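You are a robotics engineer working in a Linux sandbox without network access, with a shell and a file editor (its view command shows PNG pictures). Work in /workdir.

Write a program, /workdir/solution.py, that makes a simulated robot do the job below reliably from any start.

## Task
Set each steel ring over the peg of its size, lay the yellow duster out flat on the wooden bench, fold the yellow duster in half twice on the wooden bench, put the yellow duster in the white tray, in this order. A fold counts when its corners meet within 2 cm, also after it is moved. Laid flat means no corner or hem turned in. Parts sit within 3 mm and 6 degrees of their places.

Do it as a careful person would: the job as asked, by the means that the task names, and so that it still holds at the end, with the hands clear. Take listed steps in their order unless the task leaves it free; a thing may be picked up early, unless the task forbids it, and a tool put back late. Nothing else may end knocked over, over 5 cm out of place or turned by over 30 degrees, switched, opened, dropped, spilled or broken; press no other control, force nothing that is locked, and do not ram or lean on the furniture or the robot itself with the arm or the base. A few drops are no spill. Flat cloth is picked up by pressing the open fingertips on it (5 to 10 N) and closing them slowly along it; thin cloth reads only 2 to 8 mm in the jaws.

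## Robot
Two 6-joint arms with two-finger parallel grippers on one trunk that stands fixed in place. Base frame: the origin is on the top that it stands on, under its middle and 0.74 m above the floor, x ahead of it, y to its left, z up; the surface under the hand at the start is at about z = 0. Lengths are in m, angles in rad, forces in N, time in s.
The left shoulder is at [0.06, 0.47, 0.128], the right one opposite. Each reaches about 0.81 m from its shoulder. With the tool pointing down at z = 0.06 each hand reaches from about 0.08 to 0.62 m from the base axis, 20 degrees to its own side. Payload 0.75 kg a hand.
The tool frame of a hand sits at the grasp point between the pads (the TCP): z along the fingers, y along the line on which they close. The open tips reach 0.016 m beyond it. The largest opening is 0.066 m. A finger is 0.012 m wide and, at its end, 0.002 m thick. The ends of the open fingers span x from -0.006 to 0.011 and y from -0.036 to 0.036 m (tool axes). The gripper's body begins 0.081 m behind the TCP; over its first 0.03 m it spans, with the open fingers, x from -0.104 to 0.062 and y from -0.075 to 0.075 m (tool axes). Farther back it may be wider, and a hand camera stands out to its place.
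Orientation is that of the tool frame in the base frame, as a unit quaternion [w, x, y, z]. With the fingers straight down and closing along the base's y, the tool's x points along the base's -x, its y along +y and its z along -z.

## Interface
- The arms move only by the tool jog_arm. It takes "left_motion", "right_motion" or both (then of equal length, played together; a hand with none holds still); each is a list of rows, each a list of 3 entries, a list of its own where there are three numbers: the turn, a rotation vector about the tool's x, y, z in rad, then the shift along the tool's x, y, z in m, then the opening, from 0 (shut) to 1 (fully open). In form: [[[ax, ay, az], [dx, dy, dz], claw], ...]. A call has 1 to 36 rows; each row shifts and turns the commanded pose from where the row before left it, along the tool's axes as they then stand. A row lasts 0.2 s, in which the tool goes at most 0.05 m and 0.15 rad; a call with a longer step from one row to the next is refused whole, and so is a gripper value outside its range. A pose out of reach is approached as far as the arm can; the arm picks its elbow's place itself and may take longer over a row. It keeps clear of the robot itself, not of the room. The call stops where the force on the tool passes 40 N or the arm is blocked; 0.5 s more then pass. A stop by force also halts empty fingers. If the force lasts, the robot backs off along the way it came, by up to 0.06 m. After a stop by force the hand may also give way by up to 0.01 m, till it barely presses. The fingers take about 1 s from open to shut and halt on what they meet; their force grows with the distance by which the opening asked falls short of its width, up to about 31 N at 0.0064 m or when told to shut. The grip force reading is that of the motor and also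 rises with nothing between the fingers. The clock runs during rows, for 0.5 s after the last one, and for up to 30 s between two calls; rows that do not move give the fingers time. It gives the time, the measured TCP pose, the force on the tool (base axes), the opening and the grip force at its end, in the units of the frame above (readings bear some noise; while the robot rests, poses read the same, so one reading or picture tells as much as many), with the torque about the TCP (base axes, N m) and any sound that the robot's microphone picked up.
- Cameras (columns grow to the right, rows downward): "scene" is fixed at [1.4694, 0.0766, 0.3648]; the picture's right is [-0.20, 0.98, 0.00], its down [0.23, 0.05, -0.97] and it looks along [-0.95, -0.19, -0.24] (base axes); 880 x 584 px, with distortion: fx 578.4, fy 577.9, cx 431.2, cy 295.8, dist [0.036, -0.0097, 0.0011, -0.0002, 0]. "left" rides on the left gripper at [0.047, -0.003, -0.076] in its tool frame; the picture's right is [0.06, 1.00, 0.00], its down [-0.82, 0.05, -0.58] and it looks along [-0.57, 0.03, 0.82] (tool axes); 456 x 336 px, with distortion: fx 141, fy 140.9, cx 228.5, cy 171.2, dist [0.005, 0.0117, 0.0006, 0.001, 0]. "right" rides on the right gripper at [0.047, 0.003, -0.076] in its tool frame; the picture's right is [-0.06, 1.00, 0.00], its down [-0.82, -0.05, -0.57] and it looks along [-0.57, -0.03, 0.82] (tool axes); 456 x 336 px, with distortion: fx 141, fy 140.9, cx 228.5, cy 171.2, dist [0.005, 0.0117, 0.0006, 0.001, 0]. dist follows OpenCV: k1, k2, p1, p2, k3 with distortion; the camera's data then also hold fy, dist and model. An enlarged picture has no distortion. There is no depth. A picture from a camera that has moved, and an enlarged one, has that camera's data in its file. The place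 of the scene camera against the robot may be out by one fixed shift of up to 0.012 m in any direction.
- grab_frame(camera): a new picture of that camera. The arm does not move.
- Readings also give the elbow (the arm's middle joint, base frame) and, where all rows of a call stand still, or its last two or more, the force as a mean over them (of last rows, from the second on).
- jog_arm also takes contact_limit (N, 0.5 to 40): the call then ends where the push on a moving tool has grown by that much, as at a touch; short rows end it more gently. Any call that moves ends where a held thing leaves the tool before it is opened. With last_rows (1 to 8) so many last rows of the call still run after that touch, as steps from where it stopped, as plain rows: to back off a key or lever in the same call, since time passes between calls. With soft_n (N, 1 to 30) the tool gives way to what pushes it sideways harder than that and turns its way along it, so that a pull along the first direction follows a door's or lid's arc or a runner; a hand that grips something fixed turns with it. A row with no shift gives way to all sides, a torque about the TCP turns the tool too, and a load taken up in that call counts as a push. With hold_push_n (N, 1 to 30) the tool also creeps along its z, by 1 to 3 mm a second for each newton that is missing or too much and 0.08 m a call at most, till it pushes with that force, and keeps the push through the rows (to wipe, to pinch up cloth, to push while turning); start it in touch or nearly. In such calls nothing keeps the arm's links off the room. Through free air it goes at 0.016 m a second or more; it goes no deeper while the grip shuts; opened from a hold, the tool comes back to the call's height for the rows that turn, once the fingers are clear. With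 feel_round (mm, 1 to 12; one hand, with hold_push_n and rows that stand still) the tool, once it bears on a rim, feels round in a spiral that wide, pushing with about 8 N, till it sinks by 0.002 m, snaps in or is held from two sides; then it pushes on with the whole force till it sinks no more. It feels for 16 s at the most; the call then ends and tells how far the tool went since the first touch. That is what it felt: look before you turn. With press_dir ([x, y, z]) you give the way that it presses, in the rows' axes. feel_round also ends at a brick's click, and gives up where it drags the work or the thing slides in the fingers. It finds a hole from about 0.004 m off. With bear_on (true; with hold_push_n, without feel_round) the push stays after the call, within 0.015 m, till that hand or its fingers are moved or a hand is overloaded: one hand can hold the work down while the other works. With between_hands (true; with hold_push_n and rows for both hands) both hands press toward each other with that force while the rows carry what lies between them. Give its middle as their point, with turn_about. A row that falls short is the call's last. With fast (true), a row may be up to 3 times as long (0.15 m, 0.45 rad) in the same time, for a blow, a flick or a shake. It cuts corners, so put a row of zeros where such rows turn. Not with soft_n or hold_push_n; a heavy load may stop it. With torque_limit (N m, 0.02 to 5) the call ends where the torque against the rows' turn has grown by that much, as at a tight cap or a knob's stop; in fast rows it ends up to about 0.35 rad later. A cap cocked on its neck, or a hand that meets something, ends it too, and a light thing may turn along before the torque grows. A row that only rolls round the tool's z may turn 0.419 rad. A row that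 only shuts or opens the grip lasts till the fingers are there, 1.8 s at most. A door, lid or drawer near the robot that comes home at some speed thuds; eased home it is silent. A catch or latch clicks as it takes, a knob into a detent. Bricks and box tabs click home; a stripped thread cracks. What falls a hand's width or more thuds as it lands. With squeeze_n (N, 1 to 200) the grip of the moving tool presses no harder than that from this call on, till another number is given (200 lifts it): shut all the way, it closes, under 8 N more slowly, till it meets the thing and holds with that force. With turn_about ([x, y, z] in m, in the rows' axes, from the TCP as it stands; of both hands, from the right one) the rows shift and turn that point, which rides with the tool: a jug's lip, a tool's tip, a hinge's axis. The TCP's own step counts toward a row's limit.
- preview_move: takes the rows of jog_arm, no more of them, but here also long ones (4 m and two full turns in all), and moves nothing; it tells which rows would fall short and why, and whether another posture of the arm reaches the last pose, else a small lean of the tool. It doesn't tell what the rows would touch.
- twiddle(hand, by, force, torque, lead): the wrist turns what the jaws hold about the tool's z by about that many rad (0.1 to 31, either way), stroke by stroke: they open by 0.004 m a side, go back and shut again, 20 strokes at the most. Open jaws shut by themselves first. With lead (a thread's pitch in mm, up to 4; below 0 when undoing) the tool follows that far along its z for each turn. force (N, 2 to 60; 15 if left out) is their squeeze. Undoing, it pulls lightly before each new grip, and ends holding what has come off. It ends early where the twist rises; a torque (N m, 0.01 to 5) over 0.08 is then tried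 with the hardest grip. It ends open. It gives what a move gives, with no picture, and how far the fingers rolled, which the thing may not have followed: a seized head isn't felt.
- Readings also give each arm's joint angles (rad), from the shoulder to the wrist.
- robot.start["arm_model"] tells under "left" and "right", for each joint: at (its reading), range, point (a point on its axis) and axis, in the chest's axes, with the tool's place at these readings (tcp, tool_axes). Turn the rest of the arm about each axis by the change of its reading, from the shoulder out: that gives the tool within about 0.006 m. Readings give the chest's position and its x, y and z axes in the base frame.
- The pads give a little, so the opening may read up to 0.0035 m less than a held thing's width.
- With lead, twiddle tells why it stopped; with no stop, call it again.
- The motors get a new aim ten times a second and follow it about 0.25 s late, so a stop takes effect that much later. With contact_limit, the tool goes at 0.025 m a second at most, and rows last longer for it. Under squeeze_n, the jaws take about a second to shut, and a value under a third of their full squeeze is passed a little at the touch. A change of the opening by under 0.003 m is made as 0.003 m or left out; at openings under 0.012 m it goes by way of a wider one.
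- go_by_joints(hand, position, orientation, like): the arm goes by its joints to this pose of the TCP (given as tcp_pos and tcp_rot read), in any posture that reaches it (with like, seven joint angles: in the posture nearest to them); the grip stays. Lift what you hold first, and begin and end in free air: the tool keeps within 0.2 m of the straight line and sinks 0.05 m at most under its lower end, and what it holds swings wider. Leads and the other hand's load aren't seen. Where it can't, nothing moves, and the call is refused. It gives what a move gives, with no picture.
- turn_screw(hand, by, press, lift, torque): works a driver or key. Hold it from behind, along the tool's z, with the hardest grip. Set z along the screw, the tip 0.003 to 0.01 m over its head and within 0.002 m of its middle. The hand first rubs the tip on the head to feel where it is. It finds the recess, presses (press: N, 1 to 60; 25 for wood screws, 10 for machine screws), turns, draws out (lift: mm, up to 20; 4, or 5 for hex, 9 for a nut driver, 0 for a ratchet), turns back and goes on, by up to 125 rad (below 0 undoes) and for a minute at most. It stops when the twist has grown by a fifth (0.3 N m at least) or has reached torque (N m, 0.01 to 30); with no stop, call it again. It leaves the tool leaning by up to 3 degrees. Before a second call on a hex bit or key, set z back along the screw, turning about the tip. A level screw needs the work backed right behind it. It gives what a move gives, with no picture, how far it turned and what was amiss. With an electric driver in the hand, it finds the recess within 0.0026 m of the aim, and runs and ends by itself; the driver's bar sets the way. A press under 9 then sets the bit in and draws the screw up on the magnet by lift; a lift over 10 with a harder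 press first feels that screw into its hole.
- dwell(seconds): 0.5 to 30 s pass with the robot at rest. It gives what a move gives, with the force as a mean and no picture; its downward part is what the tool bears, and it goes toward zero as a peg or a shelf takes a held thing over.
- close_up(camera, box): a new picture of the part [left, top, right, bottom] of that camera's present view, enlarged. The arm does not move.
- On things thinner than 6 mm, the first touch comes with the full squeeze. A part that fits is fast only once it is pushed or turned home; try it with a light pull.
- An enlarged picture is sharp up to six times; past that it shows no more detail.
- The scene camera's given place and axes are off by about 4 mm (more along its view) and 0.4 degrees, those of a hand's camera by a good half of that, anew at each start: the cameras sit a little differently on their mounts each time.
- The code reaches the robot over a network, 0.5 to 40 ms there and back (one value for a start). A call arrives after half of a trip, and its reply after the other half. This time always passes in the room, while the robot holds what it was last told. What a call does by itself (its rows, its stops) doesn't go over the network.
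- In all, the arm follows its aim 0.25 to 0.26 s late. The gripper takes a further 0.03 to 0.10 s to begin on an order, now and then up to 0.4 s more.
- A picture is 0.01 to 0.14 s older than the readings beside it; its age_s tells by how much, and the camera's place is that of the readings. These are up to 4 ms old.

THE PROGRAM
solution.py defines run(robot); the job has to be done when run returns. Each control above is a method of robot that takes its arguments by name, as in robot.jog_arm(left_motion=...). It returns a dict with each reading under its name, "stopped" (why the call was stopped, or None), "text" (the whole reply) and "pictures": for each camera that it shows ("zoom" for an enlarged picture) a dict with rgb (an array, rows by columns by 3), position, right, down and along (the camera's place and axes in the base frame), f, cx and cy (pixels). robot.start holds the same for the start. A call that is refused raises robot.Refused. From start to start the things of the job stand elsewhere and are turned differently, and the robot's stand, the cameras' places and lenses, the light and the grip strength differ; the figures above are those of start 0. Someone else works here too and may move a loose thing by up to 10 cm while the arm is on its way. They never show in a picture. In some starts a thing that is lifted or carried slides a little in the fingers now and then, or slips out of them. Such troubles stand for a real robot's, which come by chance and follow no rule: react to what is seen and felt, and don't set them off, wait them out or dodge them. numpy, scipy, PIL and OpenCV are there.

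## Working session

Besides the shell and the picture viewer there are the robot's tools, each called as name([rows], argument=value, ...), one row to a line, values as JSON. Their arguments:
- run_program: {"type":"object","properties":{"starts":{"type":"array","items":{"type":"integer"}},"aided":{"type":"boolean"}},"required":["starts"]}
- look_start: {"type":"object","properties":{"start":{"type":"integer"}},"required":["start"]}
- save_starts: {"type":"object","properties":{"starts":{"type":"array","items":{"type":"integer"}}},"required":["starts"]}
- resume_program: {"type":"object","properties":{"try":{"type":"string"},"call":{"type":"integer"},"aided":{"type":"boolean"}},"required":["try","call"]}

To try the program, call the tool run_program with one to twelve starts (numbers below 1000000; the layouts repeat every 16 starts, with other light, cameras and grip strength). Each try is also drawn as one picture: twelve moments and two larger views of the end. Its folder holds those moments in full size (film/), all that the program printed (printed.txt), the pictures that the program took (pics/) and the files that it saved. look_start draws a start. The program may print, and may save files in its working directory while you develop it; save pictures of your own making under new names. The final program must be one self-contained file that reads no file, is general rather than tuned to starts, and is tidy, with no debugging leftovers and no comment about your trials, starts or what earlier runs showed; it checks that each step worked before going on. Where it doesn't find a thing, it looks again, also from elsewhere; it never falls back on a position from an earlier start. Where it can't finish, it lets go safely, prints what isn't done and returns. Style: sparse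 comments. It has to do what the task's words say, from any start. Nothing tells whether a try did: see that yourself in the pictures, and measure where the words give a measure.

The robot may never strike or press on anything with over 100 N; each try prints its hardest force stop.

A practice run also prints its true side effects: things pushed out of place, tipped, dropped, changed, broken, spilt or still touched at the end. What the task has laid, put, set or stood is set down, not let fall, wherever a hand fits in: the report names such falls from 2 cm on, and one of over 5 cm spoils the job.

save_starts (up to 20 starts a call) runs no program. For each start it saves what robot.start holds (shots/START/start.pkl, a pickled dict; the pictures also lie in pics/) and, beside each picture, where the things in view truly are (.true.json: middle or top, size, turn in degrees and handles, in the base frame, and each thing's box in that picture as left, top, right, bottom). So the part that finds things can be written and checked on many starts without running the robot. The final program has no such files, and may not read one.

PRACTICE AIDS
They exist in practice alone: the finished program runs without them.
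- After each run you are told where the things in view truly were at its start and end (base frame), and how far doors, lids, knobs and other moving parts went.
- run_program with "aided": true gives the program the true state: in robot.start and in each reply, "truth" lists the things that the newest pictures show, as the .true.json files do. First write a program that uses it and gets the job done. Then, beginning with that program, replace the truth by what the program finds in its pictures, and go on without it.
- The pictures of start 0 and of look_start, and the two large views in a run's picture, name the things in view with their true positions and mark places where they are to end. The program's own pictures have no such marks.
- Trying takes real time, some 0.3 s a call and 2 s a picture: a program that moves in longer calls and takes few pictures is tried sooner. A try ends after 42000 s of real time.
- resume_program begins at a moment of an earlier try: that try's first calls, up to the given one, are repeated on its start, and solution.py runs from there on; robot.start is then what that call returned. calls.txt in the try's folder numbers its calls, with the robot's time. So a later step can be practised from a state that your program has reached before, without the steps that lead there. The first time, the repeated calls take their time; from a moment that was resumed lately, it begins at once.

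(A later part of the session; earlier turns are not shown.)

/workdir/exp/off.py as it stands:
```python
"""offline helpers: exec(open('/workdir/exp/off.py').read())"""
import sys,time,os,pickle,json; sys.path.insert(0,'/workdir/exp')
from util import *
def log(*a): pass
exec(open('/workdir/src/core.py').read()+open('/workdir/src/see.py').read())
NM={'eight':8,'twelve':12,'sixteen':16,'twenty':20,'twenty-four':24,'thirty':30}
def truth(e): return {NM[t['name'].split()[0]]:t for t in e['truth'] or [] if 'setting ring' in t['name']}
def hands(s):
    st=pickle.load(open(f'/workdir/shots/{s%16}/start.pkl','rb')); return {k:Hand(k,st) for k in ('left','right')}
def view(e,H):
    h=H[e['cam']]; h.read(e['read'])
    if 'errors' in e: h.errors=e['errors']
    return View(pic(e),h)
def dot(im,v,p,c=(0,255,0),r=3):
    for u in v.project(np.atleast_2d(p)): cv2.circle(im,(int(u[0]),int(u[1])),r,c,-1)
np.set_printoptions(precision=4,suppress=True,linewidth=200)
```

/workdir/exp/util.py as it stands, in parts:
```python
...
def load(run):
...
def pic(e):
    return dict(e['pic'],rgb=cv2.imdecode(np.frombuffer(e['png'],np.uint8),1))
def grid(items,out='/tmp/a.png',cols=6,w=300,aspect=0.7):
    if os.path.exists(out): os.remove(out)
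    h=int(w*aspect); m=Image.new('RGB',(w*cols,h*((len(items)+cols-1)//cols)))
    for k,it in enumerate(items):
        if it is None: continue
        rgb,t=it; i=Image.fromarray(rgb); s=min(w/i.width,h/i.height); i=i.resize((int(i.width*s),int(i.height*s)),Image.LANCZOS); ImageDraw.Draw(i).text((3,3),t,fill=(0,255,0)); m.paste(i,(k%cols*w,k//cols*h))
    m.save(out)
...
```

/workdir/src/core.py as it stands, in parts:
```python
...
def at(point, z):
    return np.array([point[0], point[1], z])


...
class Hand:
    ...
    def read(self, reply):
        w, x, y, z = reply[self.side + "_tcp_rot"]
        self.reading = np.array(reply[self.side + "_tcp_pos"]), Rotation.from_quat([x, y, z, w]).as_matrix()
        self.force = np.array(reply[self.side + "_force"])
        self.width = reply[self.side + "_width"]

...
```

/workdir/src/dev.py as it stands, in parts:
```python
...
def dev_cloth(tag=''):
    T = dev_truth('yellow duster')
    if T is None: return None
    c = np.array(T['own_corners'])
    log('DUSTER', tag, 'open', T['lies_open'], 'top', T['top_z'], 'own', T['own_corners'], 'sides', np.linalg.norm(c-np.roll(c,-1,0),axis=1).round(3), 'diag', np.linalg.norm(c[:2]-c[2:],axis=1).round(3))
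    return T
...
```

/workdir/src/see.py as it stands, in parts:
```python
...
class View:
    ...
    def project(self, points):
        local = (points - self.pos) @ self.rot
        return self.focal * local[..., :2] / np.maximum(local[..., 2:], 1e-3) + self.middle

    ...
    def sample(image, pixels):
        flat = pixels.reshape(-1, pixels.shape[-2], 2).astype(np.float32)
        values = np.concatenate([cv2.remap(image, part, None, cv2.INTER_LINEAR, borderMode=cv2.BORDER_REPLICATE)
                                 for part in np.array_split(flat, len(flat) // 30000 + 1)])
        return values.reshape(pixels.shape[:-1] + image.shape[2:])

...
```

View /tmp/a.png

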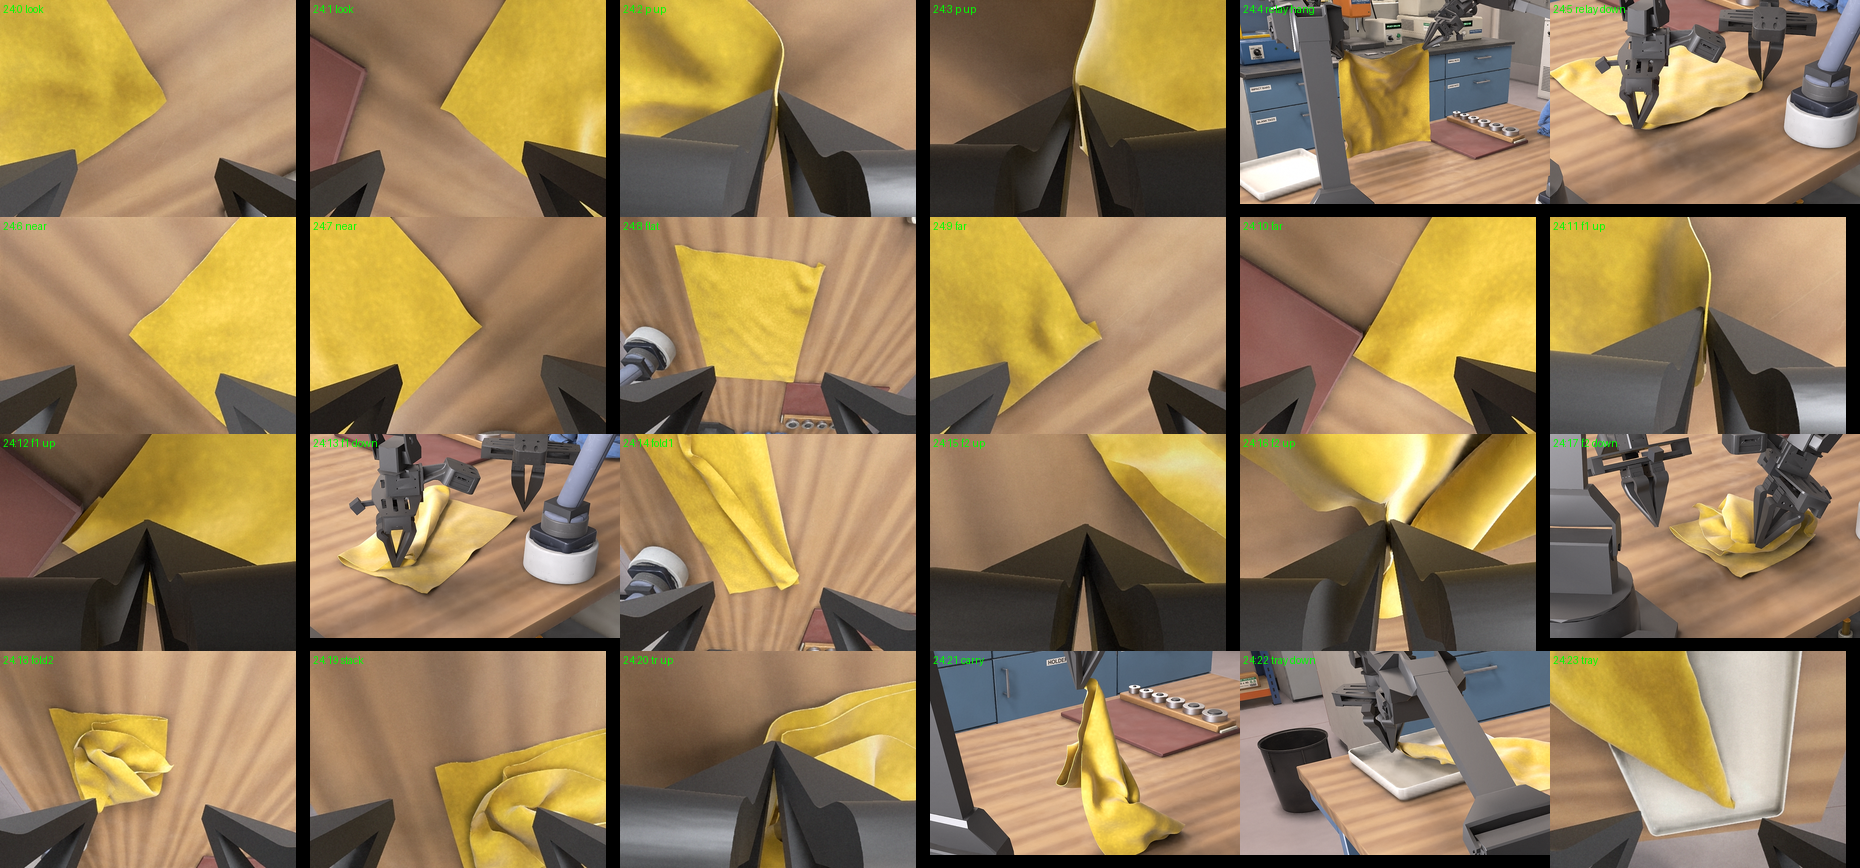

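```bash
cd /workdir; cat exp/e6.py | cut -c1-260
```

```text
OFF=np.zeros(3)
def corners(tag=''): return np.array(dev_cloth(tag)['own_corners'])+OFF
def shot(b,h,p,zoom,tag):
    DEV['tag']=tag; return b.picture(h,np.array(p,float),zoom)
def outline(view,centre,half):
    places,logs,valid=view.plan(at(centre,.002),half); hue=yellowness(logs); red=logs[...,0]-logs[...,1]
    wood=valid&(red>.08)&(abs(hue)<.2); hue=hue-(np.median(hue[wood]) if wood.any() else 0)
    m=cv2.morphologyEx(((hue>.15)&(red>-.08)&valid&(logs.max(2)>3.9)).astype(np.uint8),cv2.MORPH_OPEN,np.ones((2,2)))
    cs=cv2.findContours(m,cv2.RETR_EXTERNAL,cv2.CHAIN_APPROX_NONE)[0]
    if not cs: return None
    c=max(cs,key=cv2.contourArea)[:,0]; c=gaussian_filter1d(places[c[:,1],c[:,0],:2],1,axis=0,mode='wrap')
    c=np.r_[c,c[:1]]; s=np.r_[0,np.cumsum(norm(np.diff(c,axis=0)))]; t=np.arange(0,s[-1],.001); c=np.c_[np.interp(t,s,c[:,0]),np.interp(t,s,c[:,1])]
    return c[::-1] if (c[:,0]*np.roll(c[:,1],-1)-c[:,1]*np.roll(c[:,0],-1)).sum()<0 else c
def tip_near(view,guess,rad=0.04):
    c=outline(view,guess,.12)
    if c is None: return None
    a,d=unit(np.roll(c,25,0)-c),unit(np.roll(c,-25,0)-c); ang=np.arctan2(d[:,0]*a[:,1]-d[:,1]*a[:,0],(a*d).sum(1))%(2*np.pi)
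    i=(ang+(norm(c-guess[:2])/rad)**2).argmin()
    if ang[i]>2.4 or norm(c[i]-guess[:2])>rad: return None
    return c[i],unit(np.roll(c,40,0)-np.roll(c,5,0))[i],unit(np.roll(c,-40,0)-np.roll(c,-5,0))[i]
def rot2(v,a): return np.array([v[0]*np.cos(a)-v[1]*np.sin(a),v[0]*np.sin(a)+v[1]*np.cos(a)])
def take(b,h,k,u,tag,yaw=None):
    b.travel({h:h.pose(at(k[:2]+u*.02,0),yaw,spot=eye(.19,.2))},grip=JAW,hold=1)
    r=tip_near(shot(b,h,at(k[:2]+u*.02,0),2,tag),k); log('TIP',tag,k,u,r)
    return r or (k[:2],rot2(u,.78),rot2(u,-.78))
def fingers(kind,tip,a,d,o,along=None):
    """(moving finger, other finger, share of the way that the first makes)"""
    u=unit(a+d); half=np.arccos(np.clip(a@d,-1,1))/2
    if kind=='edge':
        e,f=(a,d) if a@along>d@along else (d,a); n=unit(f-e*(f@e)); p=tip+n*.009+e*(.005+.015/np.tan(max(2*half,.7)))
        return p,p+e*o,1.
    if kind=='hem':
        e,f=(a,d) if a@along>d@along else (d,a); n=unit(f-e*(f@e)); p=tip+n*.009+e*(.03-o)
        return p,p+e*o,1.
    if kind=='bisect': return tip+u*.01,tip+u*(.01+o),1.
    p=tip+u*min(.055,(o/2+.002)/np.tan(min(half,1.2))+.004); n=rot2(u,np.pi/2)*o/2
    return p-n,p+n,.5
def pinch(b,spots,push=7,tilt=0.,tag=''):
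    """spots: hand -> (p,q,share,preferred yaw)"""
    P={};O={};D={}
    for h,(p,q,s,y) in spots.items():
        yaw=heading(q-p)+np.pi/2
        if np.cos(yaw-y)<0: yaw+=np.pi
        if abs(wrap(yaw-h.bearing(p)))>2.7: yaw+=np.pi
        P[h]=h.pose(at((p+q)/2,0),yaw,tilt,spot=(0,0,TIP),spare=.005); O[h]=norm(q-p); D[h]=at(q-p,0)*(s-.5)
    o=min(JAW,max(O.values()))
    b.travel({h:moved(p,.035*UP) for h,p in P.items()},.05,grip=o)
    b.move({h:moved(p,.008*UP)+(h.aim-h.now)*[.6,.6,.6,0,1,1] for h,p in P.items()},speed=.12)
    b.move({h:moved(p,.001*UP)+(h.aim-h.now) for h,p in P.items()})
    n=int(o/.0045); before={h:h.now for h in P}
    tr={h:[(moved(h.aim,D[h]*s-.0001*i*UP),(1-s)*o/JAW) for i,s in enumerate([0]*4+list(np.arange(1,n+1)/n)+[1,1])] for h in P}
    sent={h:h.sent for h in P}
    try: b.play(tr,hold_push_n=push)
    except b.robot.Refused as e:
        log('REFUSED',e)
        for h in P: h.sent=sent[h]
        for h in P: b.play({h:tr[h]},hold_push_n=push)
    for h in P:
        h.sent=(at(h.sent[0],h.reading[0][2]-.004),h.sent[1])
    z={h:h.now[2] for h in P}; w={h:h.width for h in P}
    b.move({h:moved(h.aim,.025*UP) for h in P},speed=.1)
    for h in P: log('PINCH',tag,h.side,'o',round(o*1000),'tipz',round((z[h]-TIP)*1000,1),'w',round(w[h]*1000,1),round(h.width*1000,1),'OK' if h.width>.0003 else 'FAIL')
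    return {h:(h.width>.0003,D[h],o) for h in P}
def grab(b,h,k,u,tag,kind,o,yaw=None,along=None):
    for t in range(3):
        tip,a,d=take(b,h,k,u,tag,yaw); p,q,s=fingers(kind,tip,a,d,o,along)
        r=pinch(b,{h:(p,q,s,h.bearing(p) if yaw is None else yaw)},tag=f'{tag} {kind}')[h]
        if r[0]: return r+(tip,)
        o=min(JAW,o+.011); K=corners('retry'); k=K[norm(K-at(tip,0)).argmin()]; kind=kind if t==0 else 'across'
    raise Trouble('no pinch')
def release(b,G,mode,rise=.08):
    """G: hand -> (shift when opening, opening)"""
    o=max(g[1] for g in G.values())
    b.move({h:moved(h.aim,(TIP+(.004 if mode=='plain' else -.001)-h.now[2])*UP) for h in G},speed=.06)
    if mode=='plain': b.move({h:h.aim for h in G},grip=.025)
    else: b.play({h:[(moved(h.aim,G[h][0]*s),s*o/JAW) for s in list(np.arange(1,8)/7)+[1]] for h in G})
    b.move({h:moved(h.aim,rise*UP) for h in G},speed=.12)
def cloth(b,V,stand):
    L,R=b.left,b.right; yc=stand[1]+.37; o=V['o']; Y=np.array([0,1.]); XN=.16
    def P(h,x,y,z,yaw=None,t=0): return h.pose(np.array([x,y,z]),yaw,t,spare=.005)
    def go(*legs,**k): return b.move({L:[l[0] for l in legs],R:[l[1] for l in legs]},**k)
    def overview(tag,c):
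        b.travel({L:L.pose(at(c,0),-np.pi/2,.3,spot=eye(.44,.15)),R:P(R,.27,-.3,.22)},grip=JAW)
        shot(b,L,at(c,0),1.8,tag); dev_scene(b,at(c,0),3,tag); return corners(tag)
    dev_scene(b,[.5,.1,0],2,'start'); T=dev_cloth('start'); c=np.array(T['centre']); K=corners(); k=K[2]; u=unit((c-k)[:2]); X=.24
    b.alone(L,L.pose(at(c,0),None,0,spot=eye(.3)),.15,grip=JAW); shot(b,L,c,2,'pile')
    grab(b,L,k,u,'q','across',o)
    b.move({L:[P(L,c[0]-.08,c[1],.2),P(L,X+.03,yc-.09,.42,t=.9)]},hold=1)
    K=corners('hang1'); low=L.now[2]-K[:,2].min()
    b.move({L:[P(L,X+.02,yc-.19,low+.01,t=1.1),P(L,X+.02,yc-.07,low-.04,t=.8),P(L,X,yc+.07,low*.5,t=.5),P(L,X,yc-.12+low*.97,.05,t=.3)]},speed=.18)
    K=corners('drag1'); k=K[norm(K-L.now[:3]).argmax()]; u=unit((L.now[:3]-k)[:2])
    grab(b,R,k,u,'a','across',o,heading(u))
    D=min(.37,norm((L.now-R.now)[:3])+.005); log('D',D)
    def pair(x,z,y0,d,t=.4,a=np.pi/4,sk=0): return P(L,x+sk,y0+d,z,-a,t),P(R,x,y0,z,a,t)
    y0=yc-.12; a=1.2
    go(pair(.27,.1,y0,D-.02,a=a),pair(.42,.29,y0,D,a=a),hold=1); corners('both')
    go(pair(.42,.22,y0,D,a=a),pair(.30,.14,y0,D,a=a),pair(.18,.05,y0,D,a=a,sk=.02),pair(.14,.03,y0,D,a=a,t=.2,sk=.04),speed=.16)
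    release(b,{L:(np.zeros(3),o)},'plain',.12); K=corners('lay1')
    b.move({L:L.pose(np.array([.29,yc+.03,0]),-np.pi/2,.3,spot=eye(.42,.15))},grip=JAW); shot(b,L,[.29,yc+.03,0],1.8,'lay1')
    ia=norm(K-R.now[:3]).argmin(); ib=max(((ia+1)%4,(ia+3)%4),key=lambda i:K[i,0]); log('IB',ia,ib,K[:,0].argmax(),norm(K-K[ib]))
    u=unit((unit(K[ia]-K[ib])+unit(K[(ia+2)%4]-K[ib]))[:2]); e=unit((K[ia]-K[ib])[:2])
    cw=u[0]*e[1]-u[1]*e[0]; log('cw',cw)
    r=grab(b,L,K[ib],u,'b',V['kb'],o,None,e); held=L.aim
    # the hands' yaws once the edge runs along y: the turn that takes e to -y
    yl=L.bearing([.3,yc+.1])+wrap(held[3]+(-np.pi/2-heading(e))-L.bearing([.3,yc+.1])); log('yl',yl)
    if abs(yl-L.bearing([.3,yc+.1]))>2.6: yl=L.bearing([.3,yc+.1])+np.clip(yl-L.bearing([.3,yc+.1]),-2.6,2.6)
    K=corners('got b'); W=.285-norm((K[ia]-R.now[:3])[:2])*.7-r[2]*.35-(r[2]+.005 if V['kb']=='edge' else r[2]*.35+norm((K[ib]-L.now[:3])[:2])*.7)+.005; W=max(W,.19); log('W',W)
    def lay(W,yl,yr,G,tag,shake):
        def two(x,z,w=W,t=0): return P(L,x,yc+w/2,z,yl,t*np.sign(np.cos(yl+.9))),P(R,x,yc-w/2,z,yr,t*np.sign(np.cos(yr-.9)))
        go((moved(L.aim,.08*UP),moved(R.aim,.08*UP)),two(.3,.2),two(.40,.31,t=.5),hold=1); corners(tag+' hang'); dev_scene(b,[.42,yc,.17],1.8,tag+'hang')
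        if shake:
            b.play({h:[(moved(h.aim,[dx,0,dz]),0) for dx,dz in ((-.08,0),(-.08,0),(0,0),(0,0),(-.08,0),(-.08,0),(0,0),(0,0),(0,0))] for h in b.hands},fast=True); corners('shaken')
        go(two(.47,.28,t=.5),two(.37,.2,t=.3),two(XN+.07,.07),two(XN+.012,.03),speed=V['v'])
        dev_scene(b,[.25,yc,0],3,tag+'held'); corners(tag+' held')
        release(b,G,V['rel']); return overview(tag,[.3,yc])
    K=lay(W,yl,np.pi/4,{L:(at(Y,0)*r[2]*.5*(V['kb']=='edge'),r[2]),R:(np.zeros(3),o)},'flat',V['shake'])
    def sort(K):
        i=np.argsort(K[:,0]); n,f=K[i[:2]],K[i[2:]]
        return {L:n[n[:,1].argmax()],R:n[n[:,1].argmin()]},{L:f[f[:,1].argmax()],R:f[f[:,1].argmin()]}
    def both(src,kind,o,tag):
        """pinches two corners; gives hand -> (shift, opening, tcp - tip)"""
        c=corners().mean(0); G={}
        for h in b.hands:
            g=b.other(h); b.travel({g:P(g,src[g][0],src[g][1]+g.sign*.12,.16)}) if g not in G and abs(g.aim[1]-yc)<.2 else 0
            u=unit((c-src[h])[:2]); tip,a,d=take(b,h,src[h],u,tag); G[h]=(tip,fingers(kind,tip,a,d,o,unit((src[g]-src[h])[:2])))
            b.travel({h:h.pose(at(tip+h.sign*Y*.03,.07))})
        r=pinch(b,{h:G[h][1]+(h.bearing(G[h][0])*.3,) for h in b.hands},tag=f'{tag} {kind}')
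        for h in b.hands:
            if not r[h][0]:
                K=corners(); k=K[norm(K-src[h]).argmin()]; x=grab(b,h,k,unit((c-k)[:2]),tag,'edge' if kind=='hem' else kind,min(JAW,o+.011),h.bearing(k)*.3,-h.sign*Y); r[h]=x[:3]; G[h]=(x[3],)
        return {h:(-r[h][1],r[h][2],h.now[:2]-G[h][0]) for h in b.hands}
    if dev_cloth()['lies_open']<.93:
        near,far=sort(K); G=both(near,'across',o,'re'); W=max(.19,.285-sum(abs(g[2][1])+g[1]*.35 for g in G.values())+.005); log('W',W)
        K=lay(W,L.aim[3],R.aim[3],G,'flat2',not V['shake'])
        if dev_cloth()['lies_open']<.85: return
    near,far=sort(K); c=K.mean(0); G=both(far,V['kf'],min(o,.046) if V['kf']!='across' else o,'f1'); legs={}; ex=unit((far[L]+far[R]-near[L]-near[R])[:2])
    for h in b.hands:
        p0=h.aim; off=G[h][2]; q=near[h][:2]+off-2*ex*(off@ex); log('fold to',q)
        legs[h]=[P(h,*(p0[:2]+(q-p0[:2])*s),z,p0[3],V['t']*s*np.sign(np.cos(p0[3]))) for s,z in ((.1,.07),(.3,.115),(.5,.13),(.7,.115),(.92,.065),(1,.03))]
    b.move(legs,speed=.14,hold=1); b.move({h:legs[h][-1]+(h.aim-h.now)*[1,1,0,0,0,0] for h in b.hands}); corners('fold1 held'); dev_scene(b,at(near[L]/2+near[R]/2,0),3,'f1held')
    release(b,G,V['rel'])
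    K=overview('fold1',c[:2]-ex*.07); ey=rot2(ex,np.pi/2); i=np.argsort(K[:,:2]@ey); rt,lf=K[i[:2]].mean(0)[:2],K[i[2:]].mean(0)[:2]
    if max(norm(K[i[0]]-K[i[1]]),norm(K[i[2]]-K[i[3]]))>.07: return
    for t in range(3):
        o2=min(JAW,o+.011*t); m=rt+ex*(o2/2+V['g'])+ey*(.011+.006*t); r=pinch(b,{L:(m-ex*o2/2,m+ex*o2/2,.5,-np.pi/2)},tag='f2')[L]
        if r[0]: break
    p0=L.aim; q=lf+ex*(o2/2+V['g'])-ey*(.011+.006*t)
    b.move({L:[P(L,*(p0[:2]+(q-p0[:2])*s),z,p0[3],V['t']*s) for s,z in ((.1,.07),(.3,.115),(.5,.13),(.7,.115),(.92,.065),(1,.034))]},speed=.14,hold=1)
    corners('fold2 held'); dev_scene(b,at(q,0),3,'f2held'); release(b,{L:(np.zeros(3),o2)},V['rel'])
    K=overview('fold2',lf+ex*.07-ey*.07); k=np.median(K,0)[:2]; dg=unit(ex-ey); n=rot2(dg,np.pi/2); mid=k+(ex-ey)*.072
    p,q={'stack':(k+dg*.036-n*.027,k+dg*.036+n*.027),'straddle':(k+dg*.024-n*.033,k+dg*.024+n*.033),'edge':(k+ex*.04-ey*.012,k+ex*.1-ey*.012),
         'scoop':(k+ex*.07+ey*.015,k+ex*.07-ey*.045),'spine':(k+ex*.07-ey*.16,k+ex*.07-ey*.1),'mid':(mid-ex*.033,mid+ex*.033)}[V['tr']]
    pinch(b,{L:(p,q,.5,L.bearing(p))},push=9,tag='tr '+V['tr']); yaw=L.aim[3]; p=L.now[:2]; off=mid-p; u=unit(off) if V['tr']!='mid' else -ey; d=max(.08,norm(off)*2)
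    tc=np.array(dev_truth('duster tray')['centre'][:2])+OFF[:2]
    b.move({L:[P(L,*(p+u*d*.3),.03+d*.55,yaw),P(L,*(p+u*d*.6),d+.05,yaw)]},speed=.14,hold=1); corners('carry'); dev_scene(b,L.now[:3]-.07*UP,3,'carry')
    e=tc-off
    b.move({L:[P(L,*(e+u*d*.9),d+.05,yaw),P(L,*(e+u*d*.9),d+.005,yaw),P(L,*(e+u*d*.35),.03+d*.4,yaw),P(L,*e,.036,yaw)]},speed=.16)
    b.move({L:L.aim},grip=.04); b.shift(L,.08*UP); b.move({L:L.pose(at(tc,0),None,0,spot=eye(.3))},grip=JAW); shot(b,L,at(tc,0),2,'tray'); corners('tray')
def run(robot):
    b=Body(robot); DEV['truth']=robot.start.get('truth'); i=ORDER.index(START)
    V=dict(o=(.036,.044,.054,.066)[i%4],kb=('across','edge')[i//2%2 if i%4<3 else 0],shake=i%3==0,v=(.12,.22)[i//2%2],rel=('plain','spread')[(i+i//4)%2],kf=('edge','across','hem')[i//4],t=(0,.5)[i//3%2],g=(.05,.008)[i//2%2],tr=('stack','straddle','edge','scoop
    rings=Rings(b)
    def sync():
        for h in b.hands:
            pos,rot=h.sent; q=Rotation.from_matrix(rot).as_quat(); log('sync',h.now-h.aim)
            r=b.note(robot.go_by_joints(hand=h.side,position=pos.tolist(),orientation=[q[3],*q[:3]])); dev_note(b,r)
    def rest():
        log('SEATED',rings.seated); OFF[:2]=(rings.stand.place[:3]-dev_peg(30))[:2]; log('OFF',OFF); b.travel({h:h.pose(np.array([.27,.3*h.sign,.22])) for h in b.hands}); sync()
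    for f in (rings.run,rest,lambda:cloth(b,V,rings.stand.place)):
        try: f()
        except SystemExit: return
        except Exception: log(traceback.format_exc()); print(traceback.format_exc()[-100:])
ORDER=[16,17,18,19,20,21,22,23,24,25,27,28]
```

```bash
cd /workdir && sed -n '/PINCH p right/,/TIP near/p' runs/015_start24/log.txt | cut -c1-330; python3 - <<'E'
import sys; sys.path.insert(0,'exp')
from util import *
L=load('015_start24')
grid([(pic(L[i])['rgb'],L[i]['tag']) for i in (4,5,8,13)],cols=2,w=760)
E
```

```text
PINCH p right z 2.7 F 7.9 roll 4 w 1.6 1.6
  pic 3 right p up
  [206s t=437.1 #12] L [0.537, 0.212, 0.319, -1.2, 0.9, -0.0] e [-4.5, -3.8, -12.5][26, -29, -34] F [-8.8, 1.5, -3.2] w 1.6 R [0.537, -0.062, 0.319, 1.2, 0.9, 0.0] e [0.9, 0.9, -15.8][-24, -36, 28] F [-12.6, -7.0, -6.8] w 1.6
  pic 4 scene relay hang
DUSTER relay hang open 0.17 top 0.309 own [[0.525, -0.073, 0.02], [0.534, -0.066, 0.307], [0.533, 0.201, 0.3], [0.56, 0.201, 0.023]] sides [0.287 0.267 0.278 0.276] diag [0.392 0.391]
  [280s t=441.0 #14] L [0.185, 0.203, 0.046, -2.3, -0.0, -0.0] e [-0.8, -1.8, 1.7][-2, 2, -4] F [1.0, 0.2, 2.3] w 1.6 R [0.185, -0.053, 0.046, 2.3, -0.0, 0.0] e [-1.5, -1.6, 0.3][0, -1, 6] F [0.6, 0.6, 2.0] w 1.6
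HOLDS 0.0016 0.0016
  [299s t=442.0 #15] L [0.161, 0.203, 0.033, -2.3, -0.0, -0.0] e [0.2, -1.6, 1.6][-2, -1, -6] F [1.5, 0.6, 2.5] w 1.6 R [0.161, -0.053, 0.035, 2.3, -0.0, 0.0] e [-0.9, -1.4, 0.4][-1, -6, 13] F [0.9, 2.1, 3.6] w 1.6
  [314s t=442.8 #16] L [0.161, 0.205, 0.019, -2.3, -0.0, -0.0] e [-0.4, -0.9, 2.5][-2, -1, -6] F [0.8, -1.3, 2.1] w 1.6 R [0.162, -0.052, 0.023, 2.3, -0.0, 0.0] e [-1.4, -0.8, 1.7][-2, -5, 9] F [-0.2, 1.9, 2.6] w 1.6
LAY left [-0.5958  0.6423  0.8785 -2.0683 -1.1942 -6.3228] [ 0.8 -1.3  2.1]
LAY right [-0.529   0.5551  1.3095 -2.4067 -4.89    8.902 ] [-0.2  1.9  2.6]
  pic 5 scene relay down
DUSTER relay down open 0.88 top 0.027 own [[0.373, -0.088, 0.005], [0.156, -0.055, 0.027], [0.168, 0.207, 0.02], [0.401, 0.204, 0.001]] sides [0.221 0.262 0.234 0.293] diag [0.36  0.357]
  [350s t=445.1 #18] L [0.136, 0.23, 0.069, -2.3, -0.0, -0.0] e [-3.4, 3.4, -4.7][7, -16, -24] F [0.3, 0.0, -3.7] w 12.0 R [0.137, -0.077, 0.073, 2.3, -0.0, 0.0] e [-1.7, -6.9, -14.4][-2, -25, 35] F [0.4, -0.7, -3.9] w 11.6
DUSTER  open 0.89 top 0.016 own [[0.357, -0.104, 0.004], [0.119, -0.095, 0.004], [0.129, 0.2, 0.004], [0.382, 0.188, 0.001]] sides [0.238 0.295 0.253 0.293] diag [0.38  0.386]
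  [359s t=446.6 #19] L [0.136, 0.187, 0.11, -2.485, -0.0, -0.0] e [0.2, 3.4, -2.3][13, -8, -17] F [-0.9, 6.1, -1.4] w 66.0 R [0.127, -0.073, 0.11, 2.41, -0.0, 0.0] e [-0.9, -6.0, -14.2][-7, -23, 37] F [0.1, 0.0, -4.8] w 66.0
  pic 6 left near
TIP near [0.1341 0.2048] [ 0.6105 -0.792 ] (array([0.1286, 0.2012]), array([ 0.9865, -0.1639]), array([-0.0431, -0.9991]))
```

View /tmp/a.png

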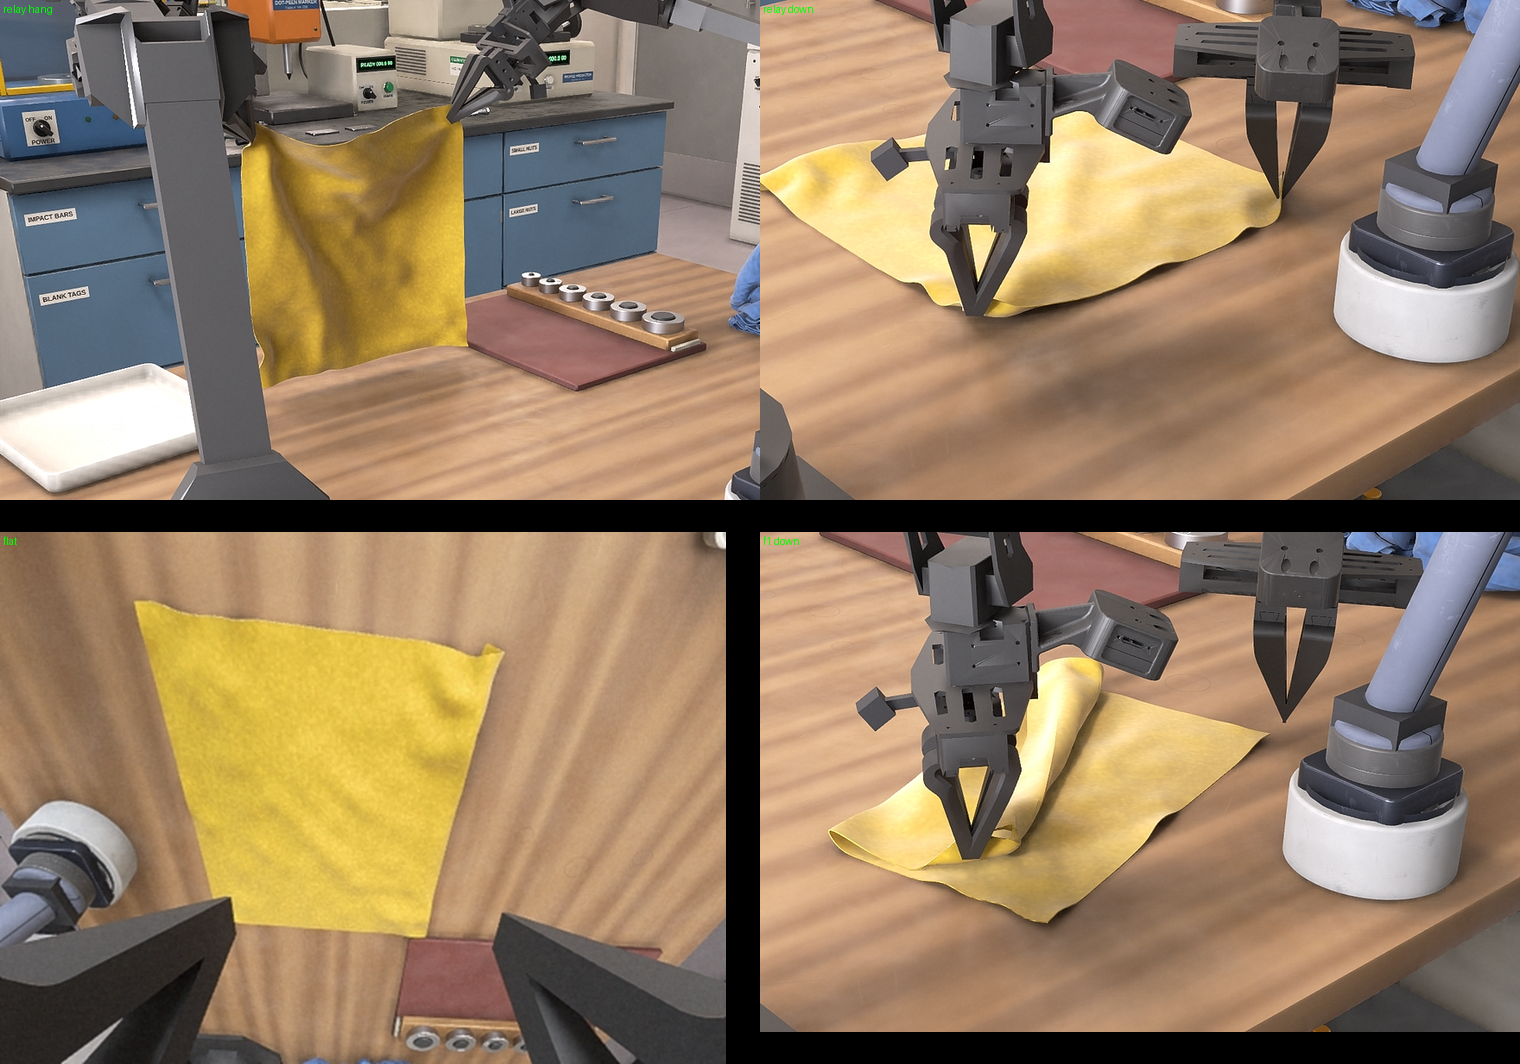

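```bash
cd /workdir && cat > /tmp/v.py <<'E'
exec(open('/workdir/exp/off.py').read())
items=[]
for tag in ('pile','lay1'):
  for s in [16,17,18,19,20,21,22,23,24,25,27,28]:
    L=[e for e in load(f'010_start{s}') if e['tag']==tag and e['cam']=='left']
    if not L: continue
    e=L[0]; v=view(e,hands(s)); T=[t for t in e['truth'] if t['name']=='yellow duster' or 'yellow duster' in t['name']][0]
    c=np.array(T['centre']); half=.13 if tag=='pile' else .24
    t=np.linspace(-half,half,420); P=at(c,.005)+np.stack(np.meshgrid(-t,-t,[0.],indexing='ij'),-1)[:,:,0]
    im=np.ascontiguousarray(v.sample(v.rgb,v.project(P)))
    for i,k in enumerate(T['own_corners']):
        q=(half-(np.array(k)-c)[:2])/(2*half)*420; cv2.circle(im,(int(q[1]),int(q[0])),3,(255,0,0) if k[2]<.003 else (0,0,255),-1); cv2.putText(im,str(i),(int(q[1])+4,int(q[0])),0,.45,(0,0,0))
    items.append((im,f'{s} {tag} {T["lies_open"]} top {T["top_z"]}'))
grid(items,cols=6,w=320,aspect=1)
E
python3 /tmp/v.py
```

```text
(no output)
```

View /tmp/a.png

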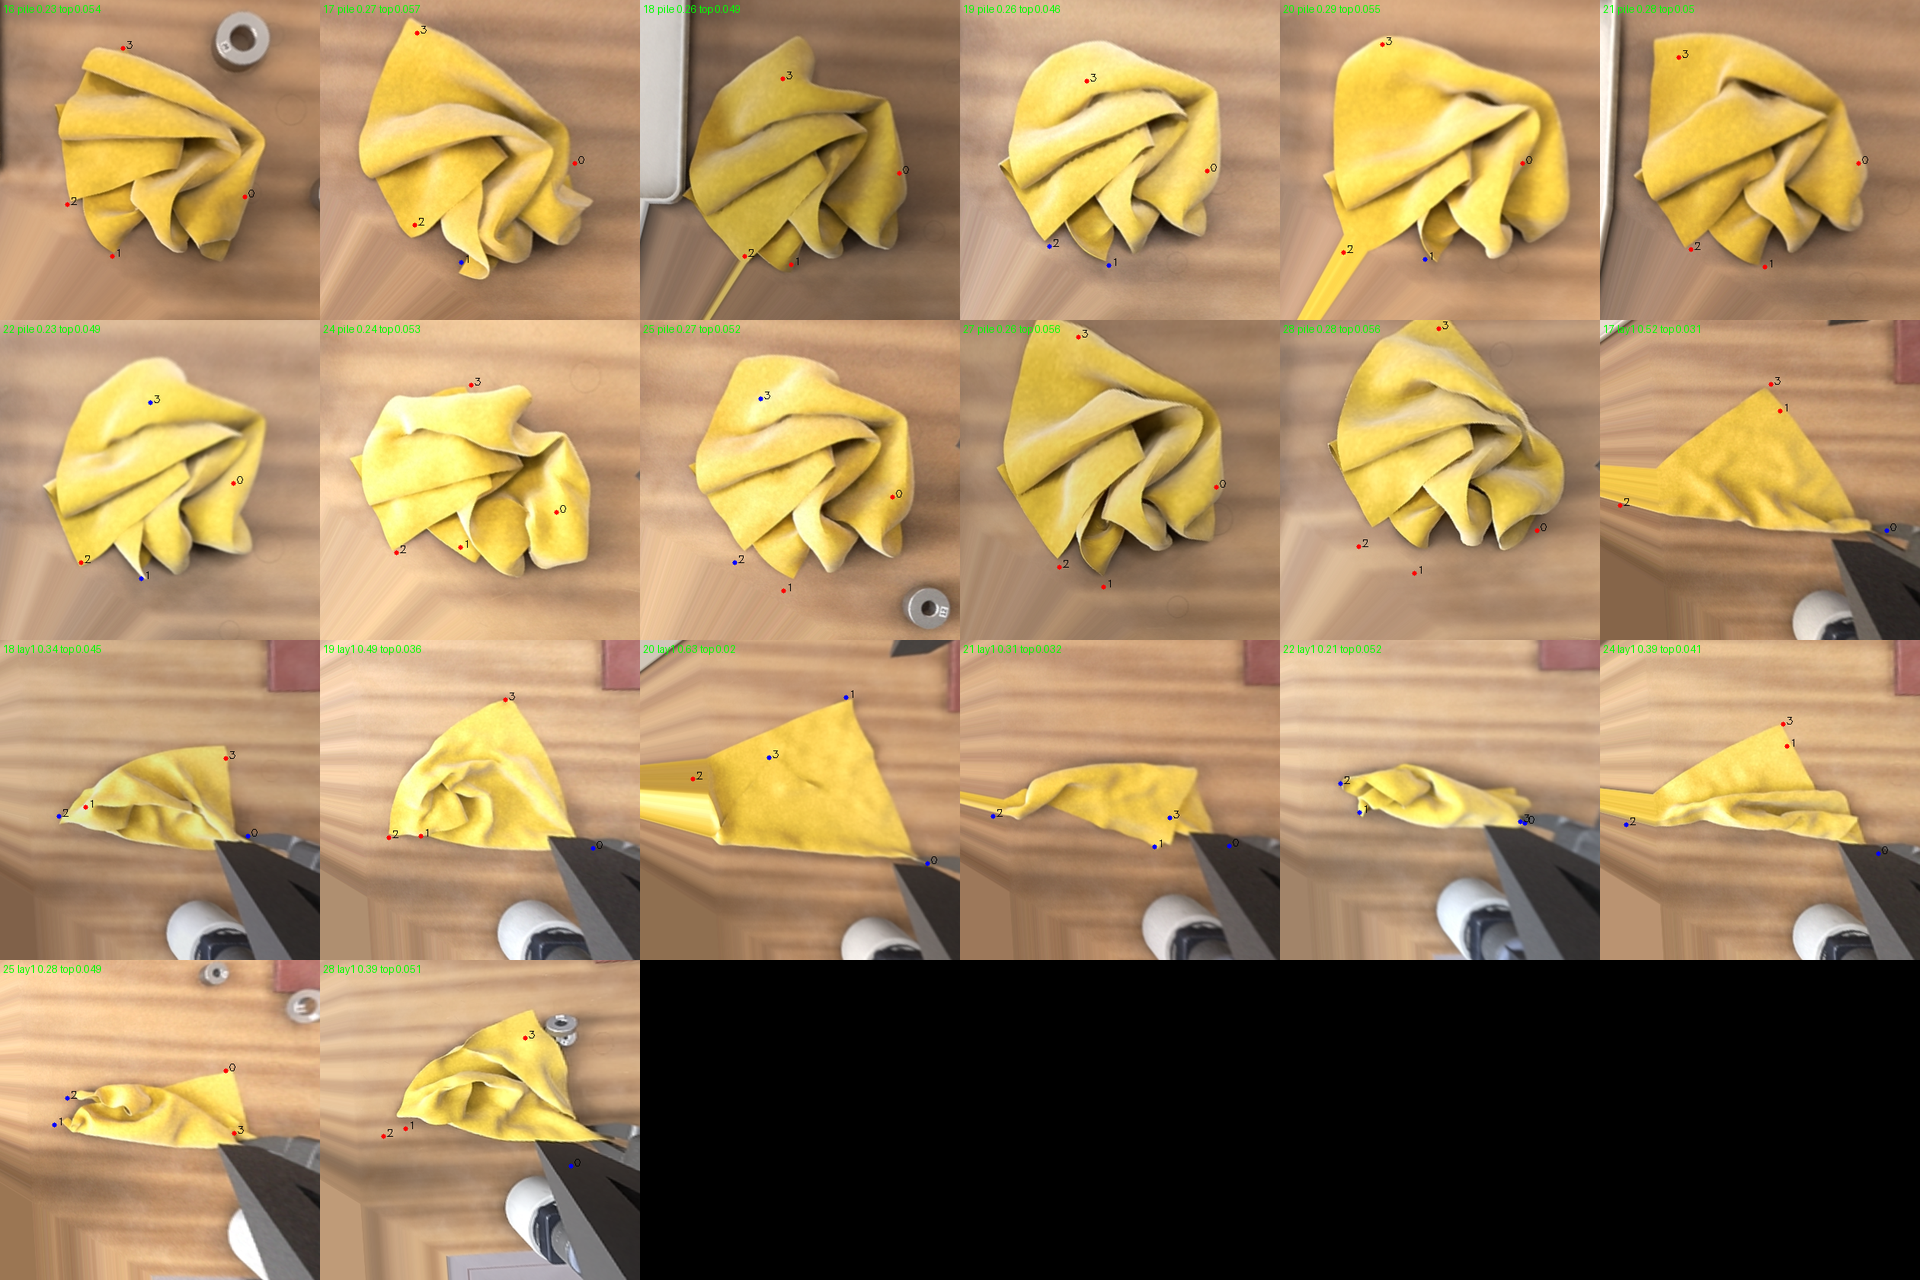

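```bash
cd /workdir && cat > /tmp/v.py <<'E'
exec(open('/workdir/exp/off.py').read())
items=[]
for s in [16,17,18,19,20,21,22,23,24,25,27,28]:
    L=[e for e in load(f'010_start{s}') if e['tag']=='a']
    if not L: continue
    e=L[0]; v=view(e,hands(s)); T=[t for t in e['truth'] if 'yellow duster' in t['name']][0]
    K=np.array(T['own_corners']); c=K[K[:,1].argmin()]+[0,.07,0]; half=.11
    t=np.linspace(-half,half,420); P=at(c,.003)+np.stack(np.meshgrid(-t,-t,[0.],indexing='ij'),-1)[:,:,0]
    im=np.ascontiguousarray(v.sample(v.rgb,v.project(P)))
    for i,k in enumerate(K):
        q=(half-(np.array(k)-c)[:2])/(2*half)*420; cv2.circle(im,(int(q[1]),int(q[0])),3,(255,0,0) if k[2]<.003 else (0,0,255),-1); cv2.putText(im,str(i),(int(q[1])+4,int(q[0])),0,.45,(0,0,0))
    items.append((im,f'{s} {T["lies_open"]}'))
grid(items,cols=6,w=260,aspect=1)
E
python3 /tmp/v.py; for s in 17 18 19 20 21 22 24; do grep -E "^PINCH (q|a|b) |^D " runs/010_start$s/log.txt | tr '\n' '|' | cut -c1-330; echo; done
```

```text
PINCH q across left o 44 tipz 0.8 w 2.1 1.9 OK|PINCH a across right o 44 tipz 1.9 w 1.9 1.9 OK|D 0.32981688472977905|PINCH b across left o 44 tipz 0.2 w 0.0 0.0 FAIL|PINCH b across left o 55 tipz 0.4 w 1.6 1.6 OK|

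PINCH q across left o 54 tipz -0.0 w 2.5 2.2 OK|PINCH a across right o 54 tipz 0.2 w 3.5 3.1 OK|D 0.24084938930086905|PINCH b edge left o 54 tipz 30.8 w 0.0 0.0 FAIL|

PINCH q across left o 66 tipz -0.6 w 9.8 9.5 OK|PINCH a across right o 66 tipz 3.0 w 2.2 2.2 OK|D 0.24168531915209635|PINCH b across left o 66 tipz -0.1 w 0.0 0.0 FAIL|PINCH b across left o 66 tipz -0.2 w 0.0 0.0 FAIL|PINCH b across left o 66 tipz -0.1 w 2.0 2.0 OK|

PINCH q across left o 36 tipz 2.3 w 1.4 1.4 OK|PINCH a across right o 36 tipz 2.0 w 1.7 1.7 OK|D 0.3135340621571055|PINCH b across left o 36 tipz 1.3 w 1.4 1.4 OK|

PINCH q across left o 44 tipz 1.2 w 3.6 2.4 OK|PINCH a across right o 44 tipz -1.9 w 2.4 2.2 OK|D 0.3098294809667819|

PINCH q across left o 54 tipz 1.2 w 1.8 1.8 OK|PINCH a across right o 54 tipz 3.2 w 4.2 3.8 OK|D 0.21844511119925683|PINCH b edge left o 54 tipz 0.8 w 7.7 7.7 OK|

PINCH q across left o 36 tipz 1.4 w 2.0 2.0 OK|PINCH a across right o 36 tipz 3.6 w 1.6 1.6 OK|D 0.3332332561243985|PINCH b across left o 36 tipz 1.3 w 1.2 1.2 OK|
```

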